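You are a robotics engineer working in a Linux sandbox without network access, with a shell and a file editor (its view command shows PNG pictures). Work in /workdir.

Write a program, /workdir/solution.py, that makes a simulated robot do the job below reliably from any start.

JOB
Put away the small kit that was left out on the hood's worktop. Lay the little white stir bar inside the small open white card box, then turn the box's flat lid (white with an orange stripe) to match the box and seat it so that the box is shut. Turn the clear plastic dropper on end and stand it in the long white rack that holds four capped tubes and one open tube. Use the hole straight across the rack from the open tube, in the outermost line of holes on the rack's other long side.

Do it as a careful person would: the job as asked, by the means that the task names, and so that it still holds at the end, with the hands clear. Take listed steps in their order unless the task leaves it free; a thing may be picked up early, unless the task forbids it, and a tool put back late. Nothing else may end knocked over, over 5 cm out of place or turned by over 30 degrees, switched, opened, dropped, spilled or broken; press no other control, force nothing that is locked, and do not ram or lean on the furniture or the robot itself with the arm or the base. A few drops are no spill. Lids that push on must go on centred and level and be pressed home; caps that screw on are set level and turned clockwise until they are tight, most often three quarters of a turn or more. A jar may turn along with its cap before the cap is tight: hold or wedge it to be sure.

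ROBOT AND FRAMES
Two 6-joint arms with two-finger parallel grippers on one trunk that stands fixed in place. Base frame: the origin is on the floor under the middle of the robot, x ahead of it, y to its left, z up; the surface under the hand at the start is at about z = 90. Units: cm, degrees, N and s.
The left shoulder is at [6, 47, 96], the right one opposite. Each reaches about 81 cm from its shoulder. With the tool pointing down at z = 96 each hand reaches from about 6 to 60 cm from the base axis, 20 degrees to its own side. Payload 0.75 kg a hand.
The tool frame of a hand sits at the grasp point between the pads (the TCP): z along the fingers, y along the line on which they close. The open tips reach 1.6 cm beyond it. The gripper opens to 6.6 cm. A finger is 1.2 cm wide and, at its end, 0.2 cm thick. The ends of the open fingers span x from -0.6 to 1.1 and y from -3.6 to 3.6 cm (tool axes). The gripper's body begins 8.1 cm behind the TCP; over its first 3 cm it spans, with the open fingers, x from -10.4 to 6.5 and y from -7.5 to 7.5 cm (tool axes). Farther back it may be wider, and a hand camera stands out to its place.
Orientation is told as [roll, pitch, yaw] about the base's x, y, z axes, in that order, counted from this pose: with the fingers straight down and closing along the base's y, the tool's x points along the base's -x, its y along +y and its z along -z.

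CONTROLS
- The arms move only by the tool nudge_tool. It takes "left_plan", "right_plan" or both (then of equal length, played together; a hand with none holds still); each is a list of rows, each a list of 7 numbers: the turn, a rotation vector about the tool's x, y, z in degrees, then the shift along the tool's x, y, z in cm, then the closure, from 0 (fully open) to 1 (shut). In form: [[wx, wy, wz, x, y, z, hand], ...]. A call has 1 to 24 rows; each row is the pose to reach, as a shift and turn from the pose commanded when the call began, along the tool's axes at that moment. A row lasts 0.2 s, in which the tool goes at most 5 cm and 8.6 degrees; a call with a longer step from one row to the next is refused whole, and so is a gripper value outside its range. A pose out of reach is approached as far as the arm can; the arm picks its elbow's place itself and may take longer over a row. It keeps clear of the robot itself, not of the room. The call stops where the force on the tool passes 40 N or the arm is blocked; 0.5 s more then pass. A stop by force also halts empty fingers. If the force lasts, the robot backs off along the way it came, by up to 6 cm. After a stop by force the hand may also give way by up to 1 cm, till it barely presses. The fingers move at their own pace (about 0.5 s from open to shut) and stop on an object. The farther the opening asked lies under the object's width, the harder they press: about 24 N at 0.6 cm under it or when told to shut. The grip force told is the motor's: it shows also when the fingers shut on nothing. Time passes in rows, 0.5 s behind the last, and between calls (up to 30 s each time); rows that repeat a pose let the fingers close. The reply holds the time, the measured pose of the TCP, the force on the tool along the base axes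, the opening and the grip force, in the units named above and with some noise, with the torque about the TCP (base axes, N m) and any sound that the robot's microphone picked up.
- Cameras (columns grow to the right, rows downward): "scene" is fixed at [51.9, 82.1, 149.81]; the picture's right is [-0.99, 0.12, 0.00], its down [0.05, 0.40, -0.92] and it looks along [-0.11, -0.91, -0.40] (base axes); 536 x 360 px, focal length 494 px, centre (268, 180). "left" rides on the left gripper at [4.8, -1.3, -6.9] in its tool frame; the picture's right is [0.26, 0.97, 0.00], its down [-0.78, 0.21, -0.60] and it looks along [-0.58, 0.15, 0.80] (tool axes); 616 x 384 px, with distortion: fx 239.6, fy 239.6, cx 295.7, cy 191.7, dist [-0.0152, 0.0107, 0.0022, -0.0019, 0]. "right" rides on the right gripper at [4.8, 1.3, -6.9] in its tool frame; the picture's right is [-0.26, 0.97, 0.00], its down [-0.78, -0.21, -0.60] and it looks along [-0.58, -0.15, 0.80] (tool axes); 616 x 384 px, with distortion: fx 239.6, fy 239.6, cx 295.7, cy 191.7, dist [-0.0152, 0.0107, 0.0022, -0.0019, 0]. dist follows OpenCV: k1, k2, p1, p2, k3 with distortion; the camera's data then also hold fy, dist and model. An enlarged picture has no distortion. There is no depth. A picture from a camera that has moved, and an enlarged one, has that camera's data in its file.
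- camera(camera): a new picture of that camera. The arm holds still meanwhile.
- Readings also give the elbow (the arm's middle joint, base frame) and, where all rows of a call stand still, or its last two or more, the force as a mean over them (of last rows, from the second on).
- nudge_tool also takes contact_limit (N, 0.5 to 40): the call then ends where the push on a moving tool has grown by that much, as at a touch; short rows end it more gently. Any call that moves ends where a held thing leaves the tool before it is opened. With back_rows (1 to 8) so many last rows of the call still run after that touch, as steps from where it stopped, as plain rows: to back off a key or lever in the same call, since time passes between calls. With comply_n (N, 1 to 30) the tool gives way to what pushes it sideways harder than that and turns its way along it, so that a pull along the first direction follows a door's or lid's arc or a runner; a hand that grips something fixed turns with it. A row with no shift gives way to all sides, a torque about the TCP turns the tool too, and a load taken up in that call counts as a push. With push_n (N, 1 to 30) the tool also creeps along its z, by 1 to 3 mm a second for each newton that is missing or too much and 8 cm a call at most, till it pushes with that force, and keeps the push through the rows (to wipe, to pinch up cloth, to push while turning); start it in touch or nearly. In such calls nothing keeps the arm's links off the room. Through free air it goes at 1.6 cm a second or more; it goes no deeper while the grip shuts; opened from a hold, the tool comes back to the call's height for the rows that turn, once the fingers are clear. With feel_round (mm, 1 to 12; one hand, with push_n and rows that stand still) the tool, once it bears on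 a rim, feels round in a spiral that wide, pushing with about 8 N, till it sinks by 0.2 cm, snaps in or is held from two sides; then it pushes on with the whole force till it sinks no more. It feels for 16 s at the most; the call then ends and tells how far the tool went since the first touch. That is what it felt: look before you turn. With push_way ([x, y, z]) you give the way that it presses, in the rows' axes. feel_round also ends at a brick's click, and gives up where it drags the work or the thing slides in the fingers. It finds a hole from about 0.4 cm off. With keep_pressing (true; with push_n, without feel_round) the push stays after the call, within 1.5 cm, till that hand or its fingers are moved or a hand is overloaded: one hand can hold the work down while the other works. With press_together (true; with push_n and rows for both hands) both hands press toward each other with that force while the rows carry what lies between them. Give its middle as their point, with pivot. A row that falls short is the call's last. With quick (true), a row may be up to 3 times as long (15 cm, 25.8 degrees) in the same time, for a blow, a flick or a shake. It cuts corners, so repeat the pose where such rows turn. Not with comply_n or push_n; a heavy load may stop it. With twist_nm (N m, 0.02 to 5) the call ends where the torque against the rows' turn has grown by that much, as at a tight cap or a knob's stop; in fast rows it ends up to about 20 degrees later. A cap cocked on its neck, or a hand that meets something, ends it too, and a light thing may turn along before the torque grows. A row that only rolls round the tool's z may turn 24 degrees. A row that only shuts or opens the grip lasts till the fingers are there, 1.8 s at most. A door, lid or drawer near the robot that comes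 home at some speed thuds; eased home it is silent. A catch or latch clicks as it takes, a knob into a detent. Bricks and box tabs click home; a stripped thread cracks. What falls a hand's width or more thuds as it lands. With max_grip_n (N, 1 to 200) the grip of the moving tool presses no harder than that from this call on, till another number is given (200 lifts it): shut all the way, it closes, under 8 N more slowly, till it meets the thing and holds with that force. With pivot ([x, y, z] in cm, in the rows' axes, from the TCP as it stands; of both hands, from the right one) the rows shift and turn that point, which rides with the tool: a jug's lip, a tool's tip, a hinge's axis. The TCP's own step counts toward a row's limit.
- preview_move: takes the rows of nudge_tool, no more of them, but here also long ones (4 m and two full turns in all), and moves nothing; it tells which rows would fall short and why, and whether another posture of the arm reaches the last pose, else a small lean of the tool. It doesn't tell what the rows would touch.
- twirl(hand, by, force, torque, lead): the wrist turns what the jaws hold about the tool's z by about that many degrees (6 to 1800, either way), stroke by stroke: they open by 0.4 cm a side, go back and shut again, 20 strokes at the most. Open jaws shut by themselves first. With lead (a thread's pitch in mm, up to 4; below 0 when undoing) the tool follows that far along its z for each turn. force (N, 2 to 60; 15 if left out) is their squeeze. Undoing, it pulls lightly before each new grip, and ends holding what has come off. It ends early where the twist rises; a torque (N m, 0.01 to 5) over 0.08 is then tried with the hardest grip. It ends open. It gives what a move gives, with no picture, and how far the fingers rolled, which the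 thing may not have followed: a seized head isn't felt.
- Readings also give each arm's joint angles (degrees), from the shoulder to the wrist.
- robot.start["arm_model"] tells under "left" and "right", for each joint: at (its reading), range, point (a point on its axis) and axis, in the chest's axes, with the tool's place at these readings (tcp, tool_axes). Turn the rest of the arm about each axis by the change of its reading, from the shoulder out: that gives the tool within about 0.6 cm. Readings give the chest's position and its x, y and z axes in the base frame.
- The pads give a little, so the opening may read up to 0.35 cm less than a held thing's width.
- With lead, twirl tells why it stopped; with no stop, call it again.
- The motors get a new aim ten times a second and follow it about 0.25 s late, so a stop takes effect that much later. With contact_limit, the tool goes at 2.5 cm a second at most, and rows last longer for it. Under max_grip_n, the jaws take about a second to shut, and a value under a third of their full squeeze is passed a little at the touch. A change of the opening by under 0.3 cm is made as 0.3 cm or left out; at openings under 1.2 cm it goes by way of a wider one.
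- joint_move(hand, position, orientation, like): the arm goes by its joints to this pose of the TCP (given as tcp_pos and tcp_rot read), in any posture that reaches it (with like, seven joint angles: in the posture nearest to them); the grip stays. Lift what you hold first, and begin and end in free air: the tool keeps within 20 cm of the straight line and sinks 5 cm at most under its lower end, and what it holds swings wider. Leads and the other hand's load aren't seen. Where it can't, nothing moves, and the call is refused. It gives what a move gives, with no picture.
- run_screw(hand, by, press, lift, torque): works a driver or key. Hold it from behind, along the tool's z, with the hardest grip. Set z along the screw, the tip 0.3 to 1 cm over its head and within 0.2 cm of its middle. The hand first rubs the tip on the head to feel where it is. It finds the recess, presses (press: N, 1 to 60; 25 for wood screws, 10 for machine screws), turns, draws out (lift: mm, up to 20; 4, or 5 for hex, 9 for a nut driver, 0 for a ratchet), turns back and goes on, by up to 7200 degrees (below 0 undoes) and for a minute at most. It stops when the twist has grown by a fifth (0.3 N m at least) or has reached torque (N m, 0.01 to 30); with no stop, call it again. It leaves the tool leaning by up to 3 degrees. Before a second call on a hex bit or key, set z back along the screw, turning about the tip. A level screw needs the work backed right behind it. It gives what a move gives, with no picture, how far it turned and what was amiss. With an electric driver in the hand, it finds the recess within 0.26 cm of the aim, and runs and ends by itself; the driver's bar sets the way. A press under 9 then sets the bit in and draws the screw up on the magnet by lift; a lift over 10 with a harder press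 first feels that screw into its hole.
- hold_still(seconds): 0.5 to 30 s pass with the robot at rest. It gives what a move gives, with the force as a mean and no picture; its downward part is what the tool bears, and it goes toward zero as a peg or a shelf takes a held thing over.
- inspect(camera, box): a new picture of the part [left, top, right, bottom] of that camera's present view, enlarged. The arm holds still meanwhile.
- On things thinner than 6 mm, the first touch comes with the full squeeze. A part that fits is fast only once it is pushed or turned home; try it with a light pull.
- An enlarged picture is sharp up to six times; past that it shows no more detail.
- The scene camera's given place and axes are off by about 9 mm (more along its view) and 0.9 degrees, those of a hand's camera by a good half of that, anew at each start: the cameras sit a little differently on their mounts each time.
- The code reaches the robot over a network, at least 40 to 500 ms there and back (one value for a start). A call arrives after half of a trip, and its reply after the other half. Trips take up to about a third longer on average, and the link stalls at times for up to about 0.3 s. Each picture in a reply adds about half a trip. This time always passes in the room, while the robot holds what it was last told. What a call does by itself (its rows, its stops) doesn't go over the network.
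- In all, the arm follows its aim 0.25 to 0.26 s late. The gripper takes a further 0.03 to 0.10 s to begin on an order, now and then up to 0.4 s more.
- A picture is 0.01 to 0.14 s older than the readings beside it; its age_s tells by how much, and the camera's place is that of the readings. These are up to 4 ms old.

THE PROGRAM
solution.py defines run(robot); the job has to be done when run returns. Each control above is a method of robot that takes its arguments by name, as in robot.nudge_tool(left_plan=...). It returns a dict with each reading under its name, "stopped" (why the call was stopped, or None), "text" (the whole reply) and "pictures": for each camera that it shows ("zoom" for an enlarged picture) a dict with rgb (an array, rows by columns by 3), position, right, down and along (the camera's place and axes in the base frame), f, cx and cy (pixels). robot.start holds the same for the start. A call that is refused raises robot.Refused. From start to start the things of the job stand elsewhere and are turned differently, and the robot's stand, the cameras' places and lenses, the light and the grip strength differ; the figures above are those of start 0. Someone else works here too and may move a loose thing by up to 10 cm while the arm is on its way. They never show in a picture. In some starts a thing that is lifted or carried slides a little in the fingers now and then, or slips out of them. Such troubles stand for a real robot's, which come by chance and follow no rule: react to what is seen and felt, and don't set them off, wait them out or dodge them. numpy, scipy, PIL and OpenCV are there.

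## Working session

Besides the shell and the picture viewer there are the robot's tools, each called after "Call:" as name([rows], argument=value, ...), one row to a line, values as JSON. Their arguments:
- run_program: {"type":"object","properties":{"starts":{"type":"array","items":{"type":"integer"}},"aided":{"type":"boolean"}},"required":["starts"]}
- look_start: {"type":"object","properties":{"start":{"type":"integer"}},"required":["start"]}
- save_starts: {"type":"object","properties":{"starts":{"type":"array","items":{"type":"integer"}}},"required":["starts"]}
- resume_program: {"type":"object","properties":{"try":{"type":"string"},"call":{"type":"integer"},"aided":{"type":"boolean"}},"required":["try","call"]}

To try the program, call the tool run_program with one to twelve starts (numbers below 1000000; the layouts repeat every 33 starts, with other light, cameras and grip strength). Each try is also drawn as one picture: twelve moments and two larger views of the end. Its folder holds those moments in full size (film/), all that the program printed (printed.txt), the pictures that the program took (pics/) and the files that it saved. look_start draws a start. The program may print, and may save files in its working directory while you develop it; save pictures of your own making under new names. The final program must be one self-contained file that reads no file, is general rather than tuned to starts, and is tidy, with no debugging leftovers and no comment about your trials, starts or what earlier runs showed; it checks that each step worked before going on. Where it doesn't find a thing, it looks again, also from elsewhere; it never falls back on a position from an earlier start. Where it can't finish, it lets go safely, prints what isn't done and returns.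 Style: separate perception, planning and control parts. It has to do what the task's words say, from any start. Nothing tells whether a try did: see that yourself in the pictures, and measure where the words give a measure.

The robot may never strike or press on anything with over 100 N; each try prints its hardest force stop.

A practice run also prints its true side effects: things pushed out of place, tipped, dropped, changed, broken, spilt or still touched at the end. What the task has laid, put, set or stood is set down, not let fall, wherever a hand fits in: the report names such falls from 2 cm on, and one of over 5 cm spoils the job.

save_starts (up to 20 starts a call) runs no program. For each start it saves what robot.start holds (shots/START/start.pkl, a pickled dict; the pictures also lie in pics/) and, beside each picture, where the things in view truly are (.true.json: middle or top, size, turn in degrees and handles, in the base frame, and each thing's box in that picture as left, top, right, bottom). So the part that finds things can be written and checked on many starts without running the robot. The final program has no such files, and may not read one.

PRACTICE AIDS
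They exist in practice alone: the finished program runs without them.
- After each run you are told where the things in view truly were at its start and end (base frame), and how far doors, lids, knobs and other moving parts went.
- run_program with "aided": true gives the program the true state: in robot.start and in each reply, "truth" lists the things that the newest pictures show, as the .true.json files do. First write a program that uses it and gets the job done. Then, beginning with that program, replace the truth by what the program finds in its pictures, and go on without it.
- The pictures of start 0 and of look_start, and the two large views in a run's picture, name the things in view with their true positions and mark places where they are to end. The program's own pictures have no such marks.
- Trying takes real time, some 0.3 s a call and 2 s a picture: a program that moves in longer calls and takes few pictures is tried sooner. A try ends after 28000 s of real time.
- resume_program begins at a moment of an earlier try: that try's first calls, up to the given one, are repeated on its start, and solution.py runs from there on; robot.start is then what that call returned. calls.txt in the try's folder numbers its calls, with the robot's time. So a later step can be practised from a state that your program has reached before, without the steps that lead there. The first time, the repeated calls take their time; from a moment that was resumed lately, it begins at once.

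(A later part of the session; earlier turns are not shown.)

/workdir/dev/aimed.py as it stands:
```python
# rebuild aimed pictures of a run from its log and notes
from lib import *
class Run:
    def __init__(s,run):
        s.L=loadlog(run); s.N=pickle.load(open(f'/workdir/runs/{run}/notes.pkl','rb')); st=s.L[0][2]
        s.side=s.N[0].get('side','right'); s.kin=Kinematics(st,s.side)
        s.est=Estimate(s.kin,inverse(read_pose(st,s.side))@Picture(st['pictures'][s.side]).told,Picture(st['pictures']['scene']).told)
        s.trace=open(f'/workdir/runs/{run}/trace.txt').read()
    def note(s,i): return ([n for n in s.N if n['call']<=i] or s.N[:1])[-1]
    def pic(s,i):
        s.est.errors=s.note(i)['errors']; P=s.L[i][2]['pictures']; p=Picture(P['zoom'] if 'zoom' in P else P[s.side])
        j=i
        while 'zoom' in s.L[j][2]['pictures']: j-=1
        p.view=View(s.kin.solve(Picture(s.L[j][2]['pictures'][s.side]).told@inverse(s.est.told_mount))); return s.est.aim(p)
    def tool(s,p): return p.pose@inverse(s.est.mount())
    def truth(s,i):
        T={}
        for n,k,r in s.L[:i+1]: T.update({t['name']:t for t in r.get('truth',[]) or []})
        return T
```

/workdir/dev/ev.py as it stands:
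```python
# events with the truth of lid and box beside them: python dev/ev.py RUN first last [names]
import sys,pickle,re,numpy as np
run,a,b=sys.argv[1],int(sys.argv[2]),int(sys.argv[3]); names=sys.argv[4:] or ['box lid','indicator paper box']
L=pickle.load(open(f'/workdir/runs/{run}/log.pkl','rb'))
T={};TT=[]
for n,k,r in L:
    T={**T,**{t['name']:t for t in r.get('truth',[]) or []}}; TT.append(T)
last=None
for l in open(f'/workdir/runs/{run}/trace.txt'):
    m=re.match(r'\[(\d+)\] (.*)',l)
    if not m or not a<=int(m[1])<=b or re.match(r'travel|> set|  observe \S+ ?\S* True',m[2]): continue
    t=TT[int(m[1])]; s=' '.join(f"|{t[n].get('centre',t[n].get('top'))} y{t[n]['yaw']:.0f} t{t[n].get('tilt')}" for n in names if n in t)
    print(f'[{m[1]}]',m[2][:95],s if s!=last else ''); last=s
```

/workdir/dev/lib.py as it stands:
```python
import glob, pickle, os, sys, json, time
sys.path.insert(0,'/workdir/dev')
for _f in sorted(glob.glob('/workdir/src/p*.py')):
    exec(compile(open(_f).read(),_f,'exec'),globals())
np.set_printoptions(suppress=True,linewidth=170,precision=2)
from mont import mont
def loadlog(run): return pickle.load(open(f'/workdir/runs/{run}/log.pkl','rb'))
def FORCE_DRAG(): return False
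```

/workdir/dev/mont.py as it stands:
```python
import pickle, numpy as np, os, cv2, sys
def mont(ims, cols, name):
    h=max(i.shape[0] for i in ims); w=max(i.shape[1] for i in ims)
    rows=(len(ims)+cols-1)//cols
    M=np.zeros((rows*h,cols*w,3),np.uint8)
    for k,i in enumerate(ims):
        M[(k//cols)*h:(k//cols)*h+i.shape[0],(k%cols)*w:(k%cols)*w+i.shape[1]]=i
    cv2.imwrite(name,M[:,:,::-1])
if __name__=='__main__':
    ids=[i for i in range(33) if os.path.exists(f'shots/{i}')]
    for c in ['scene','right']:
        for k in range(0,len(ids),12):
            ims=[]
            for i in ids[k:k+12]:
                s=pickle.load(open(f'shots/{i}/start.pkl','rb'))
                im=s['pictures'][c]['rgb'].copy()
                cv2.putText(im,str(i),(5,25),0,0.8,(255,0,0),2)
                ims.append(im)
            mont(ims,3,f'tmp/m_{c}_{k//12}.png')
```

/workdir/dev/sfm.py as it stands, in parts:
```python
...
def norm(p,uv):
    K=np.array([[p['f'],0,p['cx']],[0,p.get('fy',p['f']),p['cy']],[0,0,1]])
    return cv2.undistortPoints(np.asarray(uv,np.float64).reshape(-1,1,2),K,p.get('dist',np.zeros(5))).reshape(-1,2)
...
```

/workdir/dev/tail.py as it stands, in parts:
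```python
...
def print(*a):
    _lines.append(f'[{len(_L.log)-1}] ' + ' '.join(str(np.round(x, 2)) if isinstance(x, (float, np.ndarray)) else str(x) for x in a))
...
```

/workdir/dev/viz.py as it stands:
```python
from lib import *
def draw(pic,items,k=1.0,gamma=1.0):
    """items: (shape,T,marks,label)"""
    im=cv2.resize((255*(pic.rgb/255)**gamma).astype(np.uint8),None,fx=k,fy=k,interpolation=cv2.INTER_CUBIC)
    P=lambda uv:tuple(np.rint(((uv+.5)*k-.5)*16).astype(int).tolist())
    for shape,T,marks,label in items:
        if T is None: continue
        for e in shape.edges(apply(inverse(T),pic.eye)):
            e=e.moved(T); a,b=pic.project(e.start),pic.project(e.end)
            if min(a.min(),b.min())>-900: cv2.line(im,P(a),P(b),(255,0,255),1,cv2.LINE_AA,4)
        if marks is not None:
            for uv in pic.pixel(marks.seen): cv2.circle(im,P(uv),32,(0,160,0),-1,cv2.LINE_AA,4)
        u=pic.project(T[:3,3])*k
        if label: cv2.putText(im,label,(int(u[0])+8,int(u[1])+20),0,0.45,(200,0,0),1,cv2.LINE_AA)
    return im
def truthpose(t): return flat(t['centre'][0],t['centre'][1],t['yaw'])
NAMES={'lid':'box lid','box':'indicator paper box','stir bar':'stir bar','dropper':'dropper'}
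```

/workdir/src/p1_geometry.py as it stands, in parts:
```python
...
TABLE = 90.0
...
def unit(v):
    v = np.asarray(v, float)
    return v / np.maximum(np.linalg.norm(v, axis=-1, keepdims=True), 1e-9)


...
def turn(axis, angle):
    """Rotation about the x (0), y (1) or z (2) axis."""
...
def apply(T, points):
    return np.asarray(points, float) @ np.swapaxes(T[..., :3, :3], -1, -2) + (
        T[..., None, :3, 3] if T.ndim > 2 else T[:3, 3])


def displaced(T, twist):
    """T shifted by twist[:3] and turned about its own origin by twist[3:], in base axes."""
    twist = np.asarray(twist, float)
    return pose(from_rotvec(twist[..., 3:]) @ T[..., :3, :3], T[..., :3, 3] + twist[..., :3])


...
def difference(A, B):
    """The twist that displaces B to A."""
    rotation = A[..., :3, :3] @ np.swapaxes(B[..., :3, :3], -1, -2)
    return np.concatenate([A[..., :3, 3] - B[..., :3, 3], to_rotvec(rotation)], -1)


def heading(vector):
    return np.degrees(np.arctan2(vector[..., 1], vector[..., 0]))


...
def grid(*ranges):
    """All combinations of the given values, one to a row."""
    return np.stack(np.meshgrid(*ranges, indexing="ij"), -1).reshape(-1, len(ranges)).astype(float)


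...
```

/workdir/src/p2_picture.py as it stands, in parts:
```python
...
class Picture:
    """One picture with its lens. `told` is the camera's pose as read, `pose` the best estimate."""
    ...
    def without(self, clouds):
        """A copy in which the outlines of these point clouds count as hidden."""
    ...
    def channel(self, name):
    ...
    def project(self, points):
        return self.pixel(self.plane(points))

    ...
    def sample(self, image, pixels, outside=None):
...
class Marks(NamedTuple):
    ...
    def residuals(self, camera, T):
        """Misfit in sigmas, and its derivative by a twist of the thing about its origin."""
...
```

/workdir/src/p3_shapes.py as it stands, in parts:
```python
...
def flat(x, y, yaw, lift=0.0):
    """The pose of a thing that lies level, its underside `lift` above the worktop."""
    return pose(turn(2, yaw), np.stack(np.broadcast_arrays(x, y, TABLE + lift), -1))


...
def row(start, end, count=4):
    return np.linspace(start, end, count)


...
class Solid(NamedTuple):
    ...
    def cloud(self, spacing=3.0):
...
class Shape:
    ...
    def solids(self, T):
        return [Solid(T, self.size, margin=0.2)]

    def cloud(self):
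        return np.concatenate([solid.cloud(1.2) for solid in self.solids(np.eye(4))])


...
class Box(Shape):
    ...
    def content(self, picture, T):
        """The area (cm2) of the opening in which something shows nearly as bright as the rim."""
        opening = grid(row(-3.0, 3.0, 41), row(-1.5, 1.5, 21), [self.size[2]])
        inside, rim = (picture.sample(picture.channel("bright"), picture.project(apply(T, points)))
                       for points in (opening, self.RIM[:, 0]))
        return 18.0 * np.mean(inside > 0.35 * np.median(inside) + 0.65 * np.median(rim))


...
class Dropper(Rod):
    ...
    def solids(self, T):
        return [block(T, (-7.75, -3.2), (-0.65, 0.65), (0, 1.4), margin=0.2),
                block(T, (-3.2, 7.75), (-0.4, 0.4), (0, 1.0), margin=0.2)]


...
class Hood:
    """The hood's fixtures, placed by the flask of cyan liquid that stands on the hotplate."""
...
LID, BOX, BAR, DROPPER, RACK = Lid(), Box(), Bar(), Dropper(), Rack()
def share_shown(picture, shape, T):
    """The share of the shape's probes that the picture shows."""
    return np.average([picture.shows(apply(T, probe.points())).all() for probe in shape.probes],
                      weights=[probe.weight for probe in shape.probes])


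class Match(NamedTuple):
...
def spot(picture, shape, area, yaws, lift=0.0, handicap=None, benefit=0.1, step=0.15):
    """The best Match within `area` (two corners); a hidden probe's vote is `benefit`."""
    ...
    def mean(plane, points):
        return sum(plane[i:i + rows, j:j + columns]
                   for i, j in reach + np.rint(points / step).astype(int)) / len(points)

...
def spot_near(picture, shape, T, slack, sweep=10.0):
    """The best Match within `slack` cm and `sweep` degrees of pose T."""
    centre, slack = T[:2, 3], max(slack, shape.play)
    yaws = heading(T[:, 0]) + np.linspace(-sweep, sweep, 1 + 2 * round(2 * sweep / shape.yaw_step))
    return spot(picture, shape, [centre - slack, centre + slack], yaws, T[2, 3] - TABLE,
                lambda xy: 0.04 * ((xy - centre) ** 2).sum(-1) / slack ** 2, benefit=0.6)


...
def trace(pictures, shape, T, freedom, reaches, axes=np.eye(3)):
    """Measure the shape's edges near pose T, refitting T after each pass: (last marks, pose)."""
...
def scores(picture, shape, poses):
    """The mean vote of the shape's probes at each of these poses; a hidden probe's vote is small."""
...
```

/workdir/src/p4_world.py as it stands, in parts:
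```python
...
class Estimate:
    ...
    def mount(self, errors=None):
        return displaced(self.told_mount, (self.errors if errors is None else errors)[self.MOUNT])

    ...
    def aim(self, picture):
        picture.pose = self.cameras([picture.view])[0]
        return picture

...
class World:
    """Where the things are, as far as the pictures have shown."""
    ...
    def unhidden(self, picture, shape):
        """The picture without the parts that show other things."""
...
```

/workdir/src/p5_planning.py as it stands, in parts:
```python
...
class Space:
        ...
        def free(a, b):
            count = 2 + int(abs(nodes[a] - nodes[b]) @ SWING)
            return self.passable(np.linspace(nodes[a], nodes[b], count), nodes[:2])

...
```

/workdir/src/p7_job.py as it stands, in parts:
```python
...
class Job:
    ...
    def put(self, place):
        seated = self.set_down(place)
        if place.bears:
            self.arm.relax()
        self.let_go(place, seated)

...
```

View /workdir/tmp/a.png

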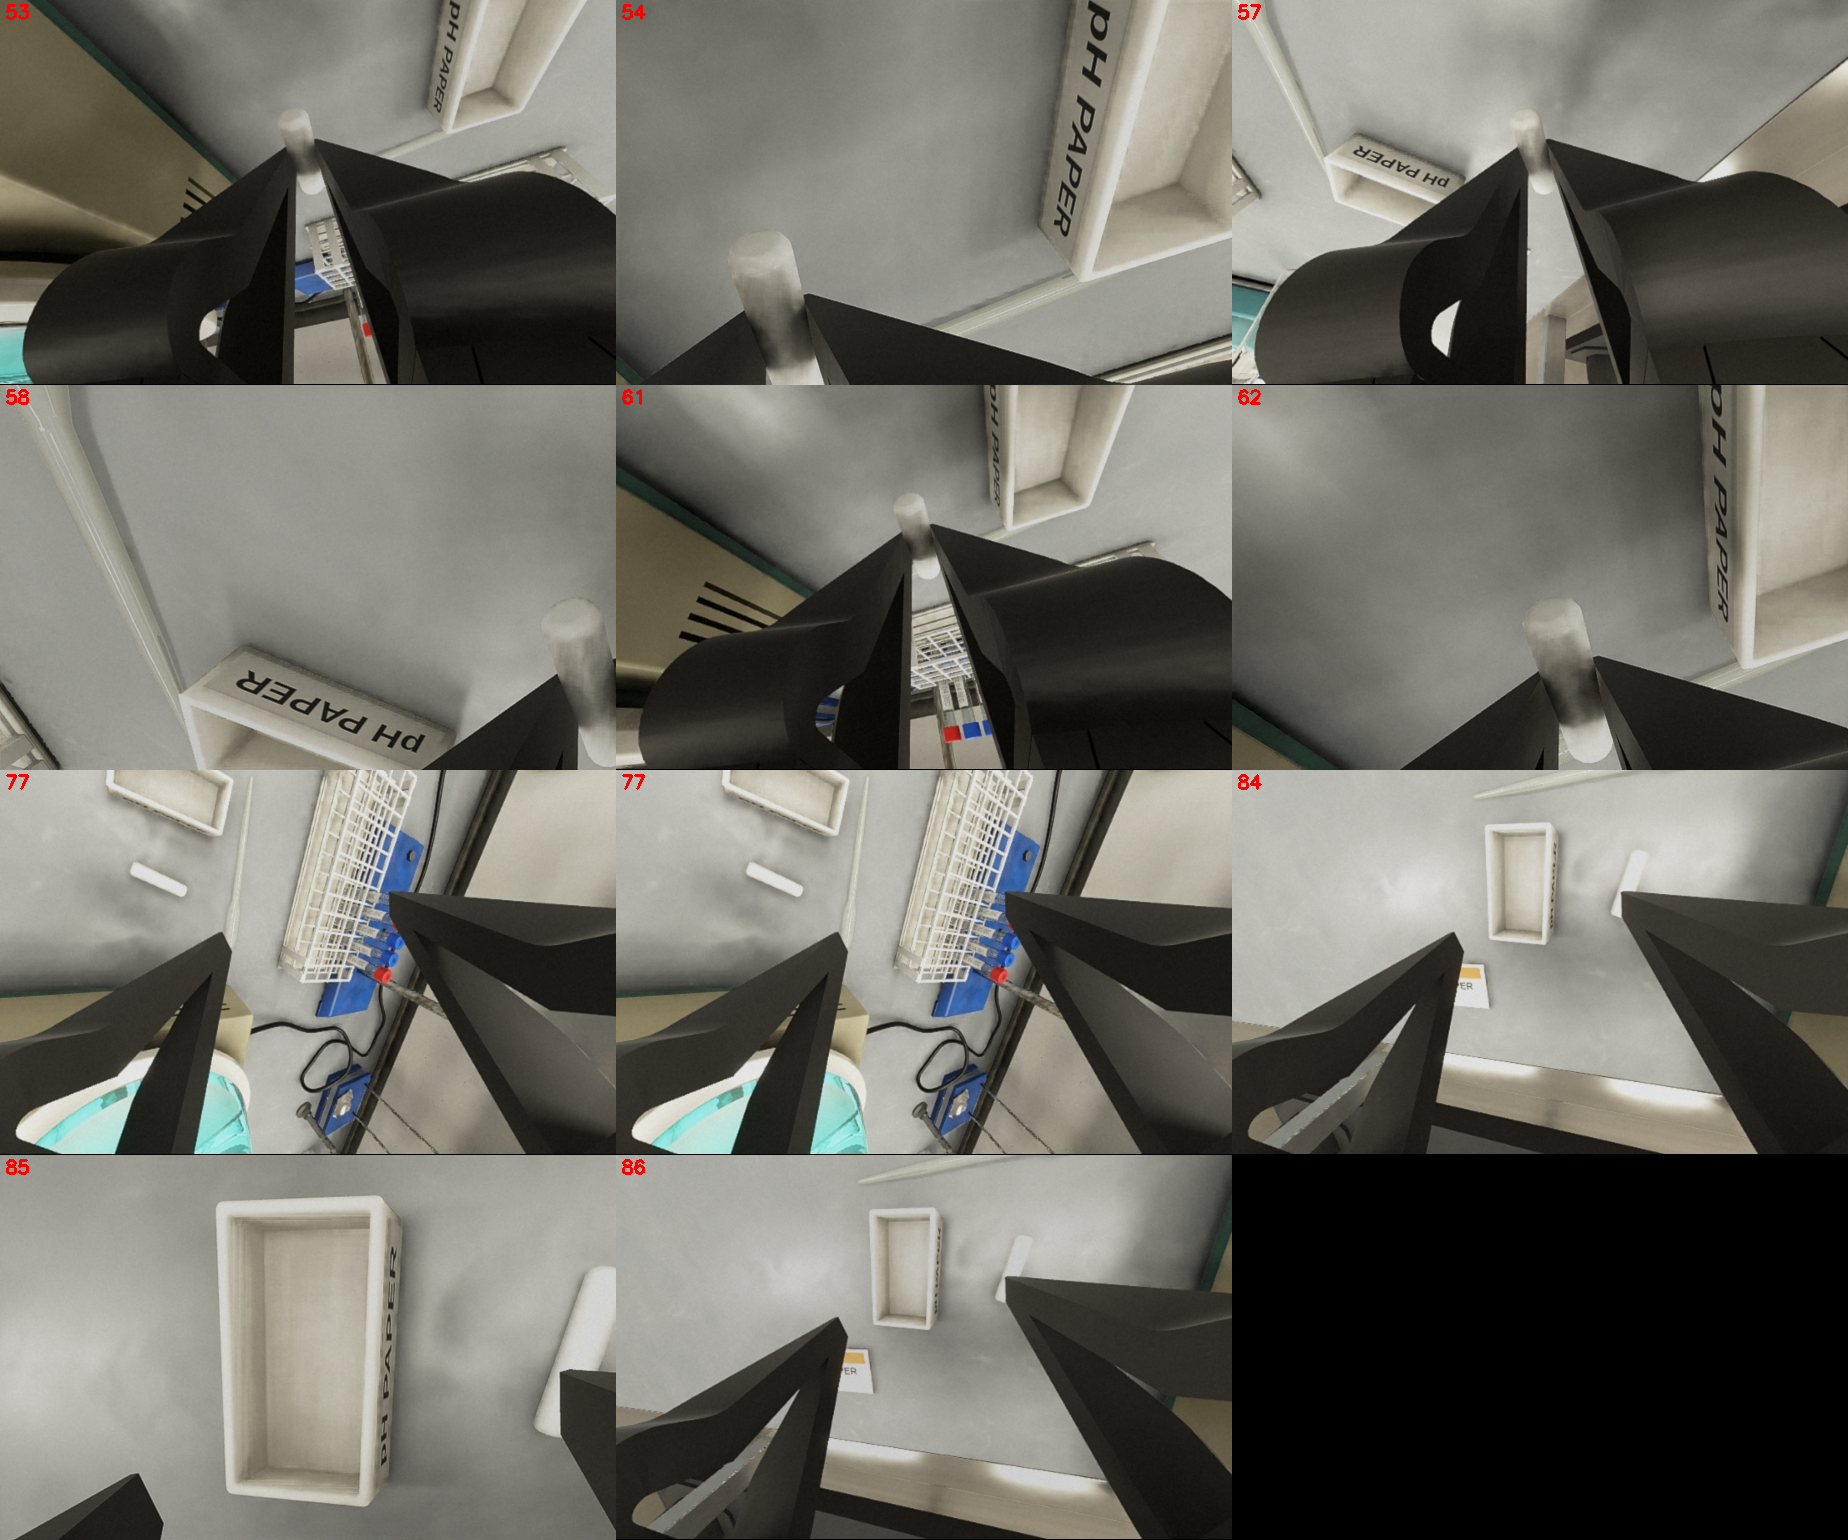

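```bash
cd /workdir; cat > /tmp/t.py <<'E'
from aimed import *
R=Run('027_start21')
for i in (53,54,57,58,61,62):
    nt=([x for x in R.N if x['call']>=i])[0]
    p=R.pic(i); T=nt['stays']['box']
    w=World(R.est,Hood(nt['hood'],0.0)); S={s.name:s for s in (LID,BOX,BAR,DROPPER,RACK)}
    for n,P in nt['stays'].items(): w.put(S[n],P)
    a=share_shown(p,BOX,T)
    if nt['load']: p=p.without([s.cloud(1.2) for s in S[nt['load'][0]].solids(nt['tool']@nt['load'][1])])
    b=share_shown(p,BOX,T); c=w.unhidden(p,BOX); m=spot_near(c,BOX,T,1.2)
    print(i,a,b,share_shown(c,BOX,T),m.seen,m.score)
E
dev/x /tmp/t.py
cat > dev/t30.py <<'E'
# data set: views of the open box, with whether the bar is in it
from aimed import *
D=[]
for d in sorted(glob.glob('/workdir/runs/01[5-9]*')+glob.glob('/workdir/runs/02*')):
    run=d.split('/')[-1]
    try: R=Run(run)
    except Exception as e: continue
    if not R.truth(len(R.L)): continue
    for i,(n,k,r) in enumerate(R.L):
        if i<3 or not r.get('pictures') or n not in('camera','inspect') or k.get('camera')=='scene': continue
        nt=([x for x in R.N if x['call']>=i] or R.N[-1:])[0]
        if 'box' not in nt['stays'] or nt['call']>i+2: continue
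        t=R.truth(i+1)
        if not all(x in t for x in('stir bar','indicator paper box','box lid')): continue
        c=lambda n:np.array(t[n]['centre'])
        if np.linalg.norm((c('box lid')-c('indicator paper box'))[:2])<4.5 or (nt['load'] and nt['load'][0] in('box','stir bar')): continue
        p=R.pic(i); R.est.errors=nt['errors']; R.est.aim(p); T=nt['stays']['box']
        if nt['load']: p=p.without([s.cloud(1.2) for s in {'lid':LID,'dropper':DROPPER}[nt['load'][0]].solids(nt['tool']@nt['load'][1])])
        if share_shown(p,BOX,T)<0.9: continue
        m=spot_near(p,BOX,T,1.2)
        if m.score<BOX.sure or m.seen<0.9: continue
        _,T=trace([p],BOX,m.pose,[.4,.4,.12,.7,.7,3],(0.35,0.2,0.15))
        rel=turn(2,-t['indicator paper box']['yaw'])@(c('stir bar')-c('indicator paper box'))
        p.channels={}; p.rgb=p.rgb.astype(np.uint8); p.free=p.free.astype(np.uint8); p.view=None
        D.append((run,i,n,p,T,bool(abs(rel[0])<3 and abs(rel[1])<1.7 and rel[2]<0.5),rel))
pickle.dump([(a,b,c,p.__dict__,T,f,rel) for a,b,c,p,T,f,rel in D],open('/workdir/tmp/content.pkl','wb'))
print(len(D),sum(d[5] for d in D))
E
dev/x t30.py
```

```text
53 0.6666666666666666 0.6666666666666666 0.5 0.33333334 0.14425105
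54 0.6666666666666666 0.6666666666666666 0.5 0.41666666 0.27442425
57 1.0 1.0 0.6666666666666666 0.8333333 0.4475444
58 0.9166666666666666 0.9166666666666666 0.5833333333333334 0.33333334 0.14758751
61 0.5 0.5 0.5 0.083333336 0.2316152
62 0.5 0.5 0.5 0.083333336 0.17595772
304 153
```

```bash
cd /workdir; cat > dev/t31.py <<'E'
from lib import *
def load():
    out=[]
    for a,b,c,d,T,f,rel in pickle.load(open('/workdir/tmp/content.pkl','rb')):
        p=Picture.__new__(Picture); p.__dict__=d; p.rgb=p.rgb.astype(np.float32); p.free=p.free.astype(np.float32); out.append((a,b,c,p,T,f,rel))
    return out
if __name__=='__main__':
    D=load(); ims=[]
    rng=np.random.default_rng(0)
    for f0 in (True,False):
        S=[d for d in D if d[5]==f0]
        for k in rng.permutation(len(S))[:50]:
            a,b,c,p,T,f,rel=S[k]
            g=grid(np.linspace(-2.3,2.3,92),np.linspace(-3.8,3.8,152),[2.7])[:,[1,0,2]]
            uv=p.project(apply(T,g))
            ims.append(np.stack([p.sample(np.ascontiguousarray(p.rgb[...,j]),uv) for j in range(3)],-1).reshape(92,152,3).astype(np.uint8))
    mont(ims,10,'/workdir/tmp/a.png')
E
dev/x t31.py
```

```text
(no output)
```

View /workdir/tmp/a.png

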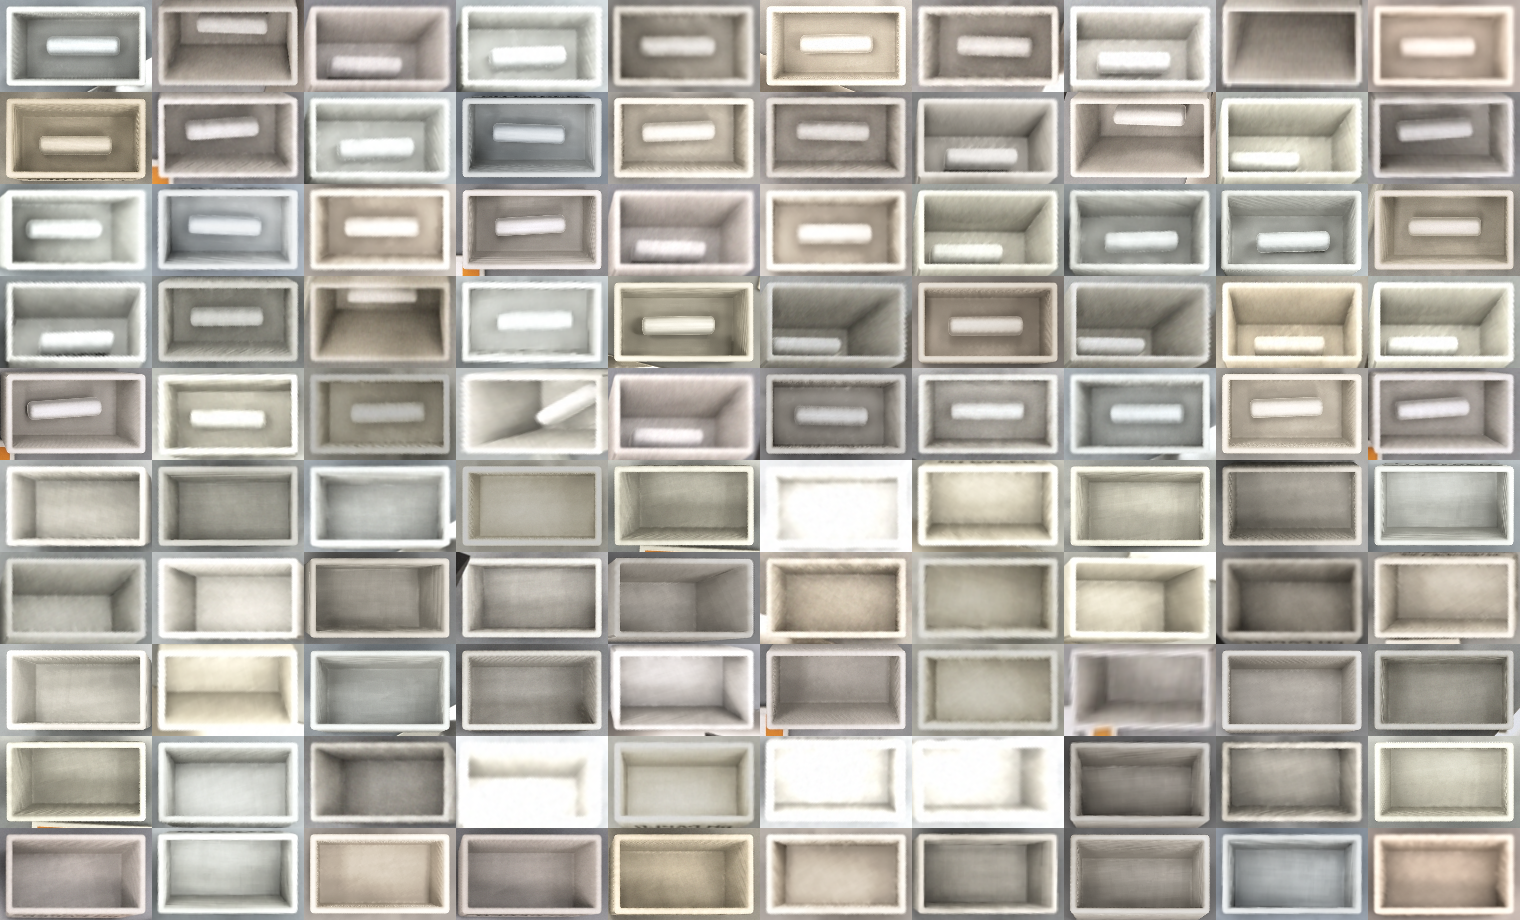

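```bash
cd /workdir; cat > /tmp/t.py <<'E'
from t31 import *
D=load(); res=[]
for a,b,c,p,T,f,rel in D:
    q=copy.copy(p)
    opening=apply(T,grid([-3.1,3.1],[-1.6,1.6],[2.7]))
    one=copy.copy(p); one.free=np.ones_like(p.free)
    q.free=p.free*(1-one.without([opening]).free)
    m=spot(q,BAR,[T[:2,3]-1.5,T[:2,3]+1.5],heading(T[:,0])+np.arange(0,180,7.5),0.3,benefit=0.0,step=0.1)
    old=BOX.content(p,T)
    slant=np.degrees(np.arccos(unit(p.eye-T[:3,3])[2]))
    res.append((f,m.seen*m.score,m.seen,old,slant,a,b))
P=sorted([r for r in res if r[0]],key=lambda r:r[1]); N=sorted([r for r in res if not r[0]],key=lambda r:-r[1])
for r in P[:16]+N[:10]: print(r[0],np.round(r[1:5],2),r[5:])
print(np.percentile([r[1] for r in P],[5,25,50,75]), np.sort([r[3] for r in N])[-10:])
E
dev/x /tmp/t.py
```

```text
True [ 0.06  0.2   0.46 54.14] ('025_start2', 98)
True [ 0.08  0.2   0.33 53.01] ('025_start2', 94)
True [ 0.09  0.2   0.48 56.61] ('025_start2', 111)
True [ 0.48  0.7   2.03 50.51] ('018_start5', 104)
True [ 0.48  0.7   1.05 50.04] ('019_start19', 72)
True [ 0.49  0.7   1.63 48.02] ('015_start14', 102)
True [ 0.49  0.7   1.69 48.04] ('015_start14', 103)
True [ 0.49  0.7   1.82 50.5 ] ('018_start5', 103)
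True [ 0.51  0.8   2.09 33.49] ('027_start0', 101)
True [ 0.51  0.8   2.22 36.84] ('015_start25', 157)
True [ 0.51  0.8   2.13 33.48] ('027_start0', 102)
True [ 0.52  0.8   2.07 37.66] ('015_start25', 132)
True [ 0.52  0.7   1.84 37.61] ('015_start25', 133)
True [ 0.52  0.7   1.4  41.1 ] ('026_start20', 122)
True [ 0.52  0.7   1.78 39.48] ('027_start24', 137)
True [ 0.53  0.9   1.88 36.83] ('015_start25', 156)
False [0.55 1.   0.   8.56] ('018_start25', 32)
False [0.55 1.   0.   8.45] ('015_start25', 32)
False [0.53 1.   0.   8.54] ('018_start25', 33)
False [0.53 1.   0.   8.43] ('015_start25', 33)
False [0.52 1.   0.   8.5 ] ('018_start7', 32)
False [ 0.51  1.    0.   18.65] ('018_start0', 39)
False [ 0.51  1.    0.   18.5 ] ('027_start0', 38)
False [ 0.51  1.    0.   20.13] ('019_start22', 35)
False [ 0.5  1.   0.  17.6] ('019_start13', 59)
False [ 0.5   1.    0.73 32.6 ] ('027_start31', 35)
[0.5  0.62 0.72 0.74] [6.75 7.25 7.38 7.42 7.44 7.51 7.74 7.78 7.97 8.09]
```

```bash
cd /workdir; cat > /tmp/t.py <<'E'
from t31 import *
D=load()
def content(p,T,a,b,need):
    poses=T@flat(*grid(row(-1.3,1.3,9),row(-1.2,1.2,21),np.arange(-60,61,7.5)).T,lift=0.8-TABLE)
    line=grid(row(-1.2,1.2,5),[-1,1],[a,b])
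    pts=apply(poses,np.c_[line[:,0],line[:,1]*line[:,2],0*line[:,0]])
    one=copy.copy(p); one.free=np.ones_like(p.free)
    op=p.free*(1-one.without([apply(T,grid([-3.1,3.1],[-1.6,1.6],[2.7]))]).free)
    uv=p.project(pts)
    v=np.where(p.sample(op,uv,0)>0.99,np.log(p.sample(p.channel('bright'),uv)+20),np.nan).reshape(-1,5,2,2)
    step=v[...,0]-v[...,1]
    step=np.nan_to_num(step,nan=need)
    return np.median(step.min(2),axis=1).max(), np.median(step.mean(2),axis=1).max()
for a_,b_,need in [(0.25,0.75,0.0),(0.3,0.7,0.0)]:
  R=[(f,*content(p,T,a_,b_,need),np.degrees(np.arccos(unit(p.eye-T[:3,3])[2])),a,b) for a,b,c,p,T,f,rel in D]
  for k in (1,2):
    P=sorted([r for r in R if r[0]],key=lambda r:r[k]); N=sorted([r for r in R if not r[0]],key=lambda r:-r[k])
    print(a_,b_,k,'pos',[(round(float(r[k]),3),int(r[3])) for r in P[:22]],'\n   neg',np.round([r[k] for r in N[:8]],3).tolist(), np.percentile([r[k] for r in P],[25,50]))
E
dev/x /tmp/t.py
```

```text
0.25 0.75 1 pos [(0.0, 50), (0.0, 53), (0.0, 54), (0.0, 56), (0.0, 42), (0.0, 49), (0.01, 41), (0.02, 41), (0.052, 50), (0.081, 50), (0.108, 33), (0.114, 33), (0.135, 34), (0.136, 34), (0.162, 33), (0.169, 27), (0.172, 33), (0.177, 27), (0.197, 3), (0.198, 4), (0.199, 2), (0.2, 33)] 
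   neg [0.1120000034570694, 0.1080000028014183, 0.10100000351667404, 0.09799999743700027, 0.09600000083446503, 0.0949999988079071, 0.0949999988079071, 0.09399999678134918] [0.25 0.35]
0.25 0.75 2 pos [(0.0, 54), (0.0, 56), (0.038, 53), (0.2, 3), (0.205, 4), (0.207, 2), (0.216, 33), (0.237, 5), (0.241, 33), (0.26, 36), (0.269, 34), (0.269, 50), (0.27, 5), (0.279, 50), (0.28, 52), (0.283, 34), (0.286, 42), (0.286, 52), (0.286, 50), (0.287, 41), (0.287, 21), (0.29, 37)] 
   neg [0.2280000001192093, 0.22599999606609344, 0.2160000056028366, 0.21199999749660492, 0.19900000095367432, 0.19599999487400055, 0.18199999630451202, 0.1809999942779541] [0.35 0.43]
0.3 0.7 1 pos [(0.0, 50), (0.0, 53), (0.0, 54), (0.0, 56), (0.0, 42), (0.0, 49), (0.001, 41), (0.016, 41), (0.036, 50), (0.071, 33), (0.074, 50), (0.078, 34), (0.086, 34), (0.087, 33), (0.092, 33), (0.094, 33), (0.128, 33), (0.129, 33), (0.134, 36), (0.142, 37), (0.148, 27), (0.163, 37)] 
   neg [0.09600000083446503, 0.0860000029206276, 0.08500000089406967, 0.08399999886751175, 0.0820000022649765, 0.07800000160932541, 0.07800000160932541, 0.07800000160932541] [0.24 0.33]
0.3 0.7 2 pos [(0.0, 54), (0.0, 56), (0.006, 53), (0.184, 33), (0.19, 3), (0.195, 4), (0.198, 33), (0.2, 2), (0.208, 36), (0.227, 37), (0.231, 50), (0.234, 52), (0.234, 50), (0.238, 50), (0.239, 5), (0.244, 36), (0.245, 52), (0.245, 37), (0.252, 33), (0.256, 34), (0.26, 34), (0.26, 33)] 
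   neg [0.20600000023841858, 0.20499999821186066, 0.1940000057220459, 0.1860000044107437, 0.18000000715255737, 0.17900000512599945, 0.17399999499320984, 0.1679999977350235] [0.32 0.39]
```

```bash
cd /workdir; python dev/ev.py 027_start19 95 160; python dev/ev.py 027_start21 160 202; cat dev/t29.py
```

```text
[95] width 4.12 |[42.9, -5.0, 90.2] y-90 t0 |[37.4, -14.8, 91.4] y118 t0
[97] held [ 0.32 -0.01 -0.12 -0.37 -5.51  0.18] [0.6  0.72] |[43.0, -5.2, 93.3] y-91 t1 |[37.4, -14.8, 91.4] y118 t0
[99] held [ 0.01 -0.   -0.02 -0.23 -0.   -0.04] [0.73 0.73] |[46.2, -13.9, 97.4] y-62 t5 |[37.4, -14.8, 91.4] y118 t0
[104] held [-0.01  0.    0.02 -0.26  0.02 -0.03] [0.71 0.71] |[37.5, -15.0, 94.3] y-62 t5 |[37.4, -14.8, 91.4] y118 t0
[106]   observe box False missing [] 
[109] above [-0.01  0.03 -0.58 -0.11  0.28 -0.12] |[37.6, -15.1, 93.2] y-61 t5 |[37.4, -14.8, 91.4] y118 t1
[112] touch 0.18 [-0.07 -0.07 -0.18 -0.33  0.26 -0.12] |[37.7, -15.0, 92.8] y-62 t1 |[37.5, -14.8, 91.3] y118 t0
[112] > press_home ndarray 
[113] pressed [-0.1  -0.22  0.49 -1.02  0.65  0.09] 4.16 12.9 |[37.7, -14.9, 92.8] y-62 t0 |[37.5, -14.7, 91.4] y118 t0
[116] held [-0.34  0.01 -0.4  -0.05 -0.56 -0.25] [0.6 0.6] |[37.6, -15.2, 94.1] y-62 t1 |[37.5, -14.7, 91.4] y118 t0
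[118] rim 0.5621609 |[40.1, -15.1, 94.1] y-61 t1 |[37.5, -14.7, 91.4] y118 t0
[125] > let_go OnBox ndarray |[37.6, -15.1, 92.8] y-61 t1 |[37.4, -14.7, 91.4] y118 t1
[127]   world.put lid [ 38.04 -15.59  92.7 ] -61.88 |[37.6, -15.1, 92.9] y-61 t0 |[37.4, -14.7, 91.4] y118 t0
[128] > study lid 
[132] > pick dropper InRack 
[147] touch 0.07 [-0.09 -0.02 -0.07 -0.2   0.3  -0.01] 
[148] width 0.65 
[150] held [-0.    0.01  0.    0.   -0.   -0.36] [0.44 0.44] 
[156]   observe rack False missing [] 
[171] touch -0.26 [-0.01  0.06  0.26 -0.07  0.04 -0.09] |[55.7, -7.4, 92.8] y174 t0 |[56.1, -7.9, 91.3] y-5 t0
[172] width 4.12 |[55.6, -7.5, 92.9] y174 t1 |[56.1, -7.6, 91.3] y-7 t0
[174] held [-0.13 -0.02 -0.01  0.13  0.13  0.61] [0.57 0.57] |[55.6, -7.5, 94.4] y174 t1 |[56.1, -7.6, 91.3] y-7 t0
[180] above [ 0.01 -0.05 -0.78 -0.26  0.25  0.09] |[55.9, -7.9, 93.6] y175 t1 |[56.2, -7.7, 91.3] y-7 t0
[183] touch 0.73 [-0.11 -0.23 -0.73 -0.69  1.   -0.15] |[56.0, -7.7, 93.6] y175 t2 |[56.3, -7.6, 91.5] y-7 t5
[183] > press_home ndarray 
[184] pressed [-0.16 -0.35  0.04 -1.37  1.28  0.08] 4.12 13.4 |[56.1, -7.5, 93.5] y175 t2 |[56.3, -7.5, 91.6] y-7 t8
[187] held [-0.04 -0.01  0.03 -0.18 -0.37  0.11] [0.59 0.59] |[56.0, -8.1, 94.1] y175 t0 |[56.3, -7.8, 91.3] y-7 t0
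[189] rim 0.460637 |[56.0, -10.5, 93.8] y175 t1 |[56.3, -7.8, 91.3] y-7 t0
[194] > let_go OnBox ndarray |[56.1, -7.8, 93.6] y175 t1 |[56.4, -7.7, 91.4] y-7 t2
[196]   world.put lid [56.01 -7.31 92.7 ] 175.28 |[56.1, -7.9, 92.8] y174 t0 |[56.5, -7.7, 91.3] y-7 t0
[197] > study lid 
[201] > pick dropper OnTable 
from aimed import *
import re
for d in sorted(glob.glob('/workdir/runs/0[12]*_start*')):
    run=d.split('/')[-1]
    if not os.path.exists(d+'/notes.pkl') or run<'015': continue
    try: R=Run(run)
    except Exception: continue
    for m in re.finditer(r'\[(\d+)\] rim (\S+)',R.trace):
        i=int(m[1]); n=R.note(i); p=R.pic(i)
        if not n['load'] or 'box' not in n['stays']: continue
        lid=R.tool(p)@n['load'][1]; box=n['stays']['box']; hood=Hood(n['hood'],0)
        a=p.without([s.cloud(1.2) for s in LID.solids(lid)])
        b=a.without([apply(lid,BOX.corners()*[1.06,1.1,-1])])
        c=b.without([s.cloud() for s in hood.fixtures()])
        T=R.truth(i); lat=T['indicator paper box']['centre'][2]>91.6
        f=lambda v:'None' if v is None else '%.2f'%v
        print(run,i,'latched' if lat else 'LOOSE',m[2][:5],[f(BOX.rim_vote(x,box)) for x in(a,b,c)])
```

```bash
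cd /workdir; cat > /tmp/t.py <<'E'
from aimed import *
ims=[]
for run,i in [('027_start19',116),('027_start19',118),('027_start19',130),('027_start21',187),('027_start21',189),('027_start21',200)]:
    R=Run(run); i=next(j for j in range(i,i+5) if R.L[j][2].get('pictures')); p=R.pic(i); n=R.note(i); im=p.rgb.astype(np.uint8).copy()
    for uv in p.project(apply(n['stays']['box'],BOX.RIM[:,0])): cv2.circle(im,tuple(np.rint(uv).astype(int).tolist()),1,(255,0,0),-1)
    ims.append(im)
mont(ims,3,'/workdir/tmp/a.png')
E
dev/x /tmp/t.py
```

```text
(no output)
```

View /workdir/tmp/a.png

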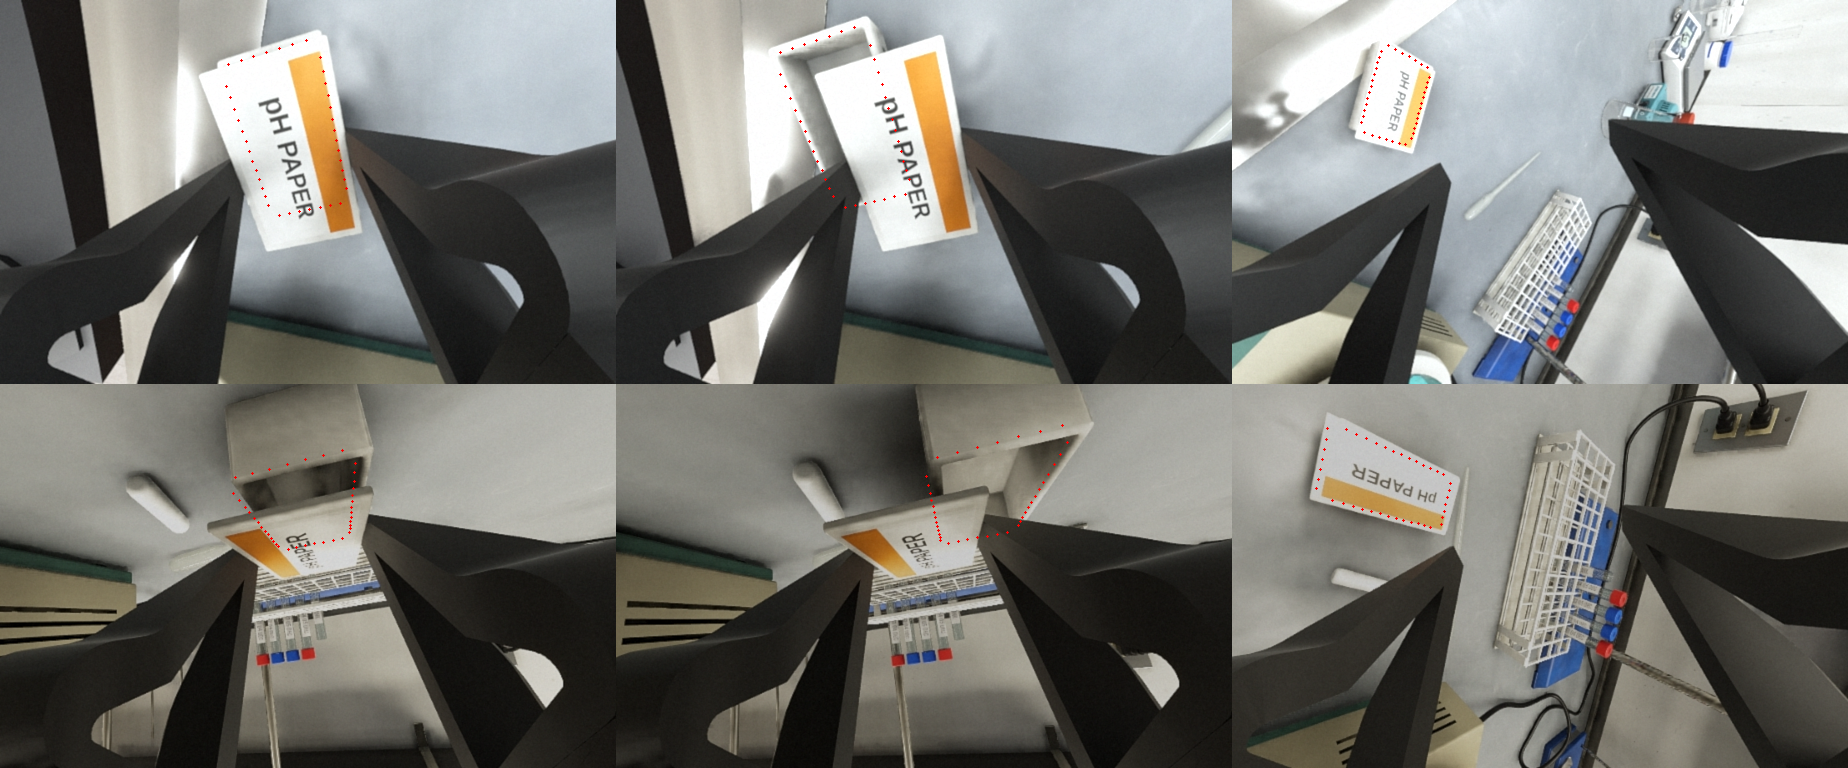

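```bash
cd /workdir; cat > /tmp/t.py <<'E'
from aimed import *
from viz import draw
R=Run('027_start19')
ims=[]
for i in (97,99):
    p=R.pic(i); p.pose=R.est.mount(); n=R.note(i)
    new=n['load'][1]; old=displaced(new,-np.array([0.32,-0.01,-0.12,-0.37,-5.51,0.18]))
    for T in (old,new):
        m,F=trace([p],LID,T,[0.3, 0.03, 0.2, 0.5, 3.0, 1.0], (0.4, 0.25, 0.15))
        print(i,difference(F,old),scores(p,LID,np.array([T,F])),len(m[0].sigma),np.round(m[0].residuals(p.pose,F)[0],1))
        ims.append(draw(p,[(LID,F,m[0],'')],2.0)[:600,250:900])
mont(ims,4,'/workdir/tmp/a.png')
E
dev/x /tmp/t.py; grep -h "held" runs/027*/trace.txt | awk 'NF>8' | head -0
```

```text
97 [-0.1  -0.01  0.06 -0.37 -0.59  0.04] [0.61 0.6 ] 16 [-1.4 -1.2  0.  -0.  -0.3 -0.3 -0.2  0.2  0.6  0.8  1.   0.   0.   0.2  0.1  0.7]
97 [ 0.32 -0.01 -0.13 -0.64 -5.47  0.17] [0.72 0.72] 14 [-2.8 -2.5  0.5  0.1 -0.3 -0.2  0.1  1.8  0.4  1.3  1.9  0.2  0.1  7.9]
99 [-0.1  -0.    0.06 -0.28 -0.3   0.09] [0.61 0.59] 16 [-1.3 -1.4 -0.2  0.3 -0.1  0.1  0.   0.3  0.2  1.6  1.6  0.1 -0.3 -0.1  0.1  1. ]
99 [ 0.32 -0.01 -0.12 -0.59 -5.47  0.14] [0.73 0.73] 14 [-2.6 -2.5  0.5  0.4 -0.7  0.1  0.3  1.8  0.2  2.2  2.9  0.2  0.   7.2]
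```

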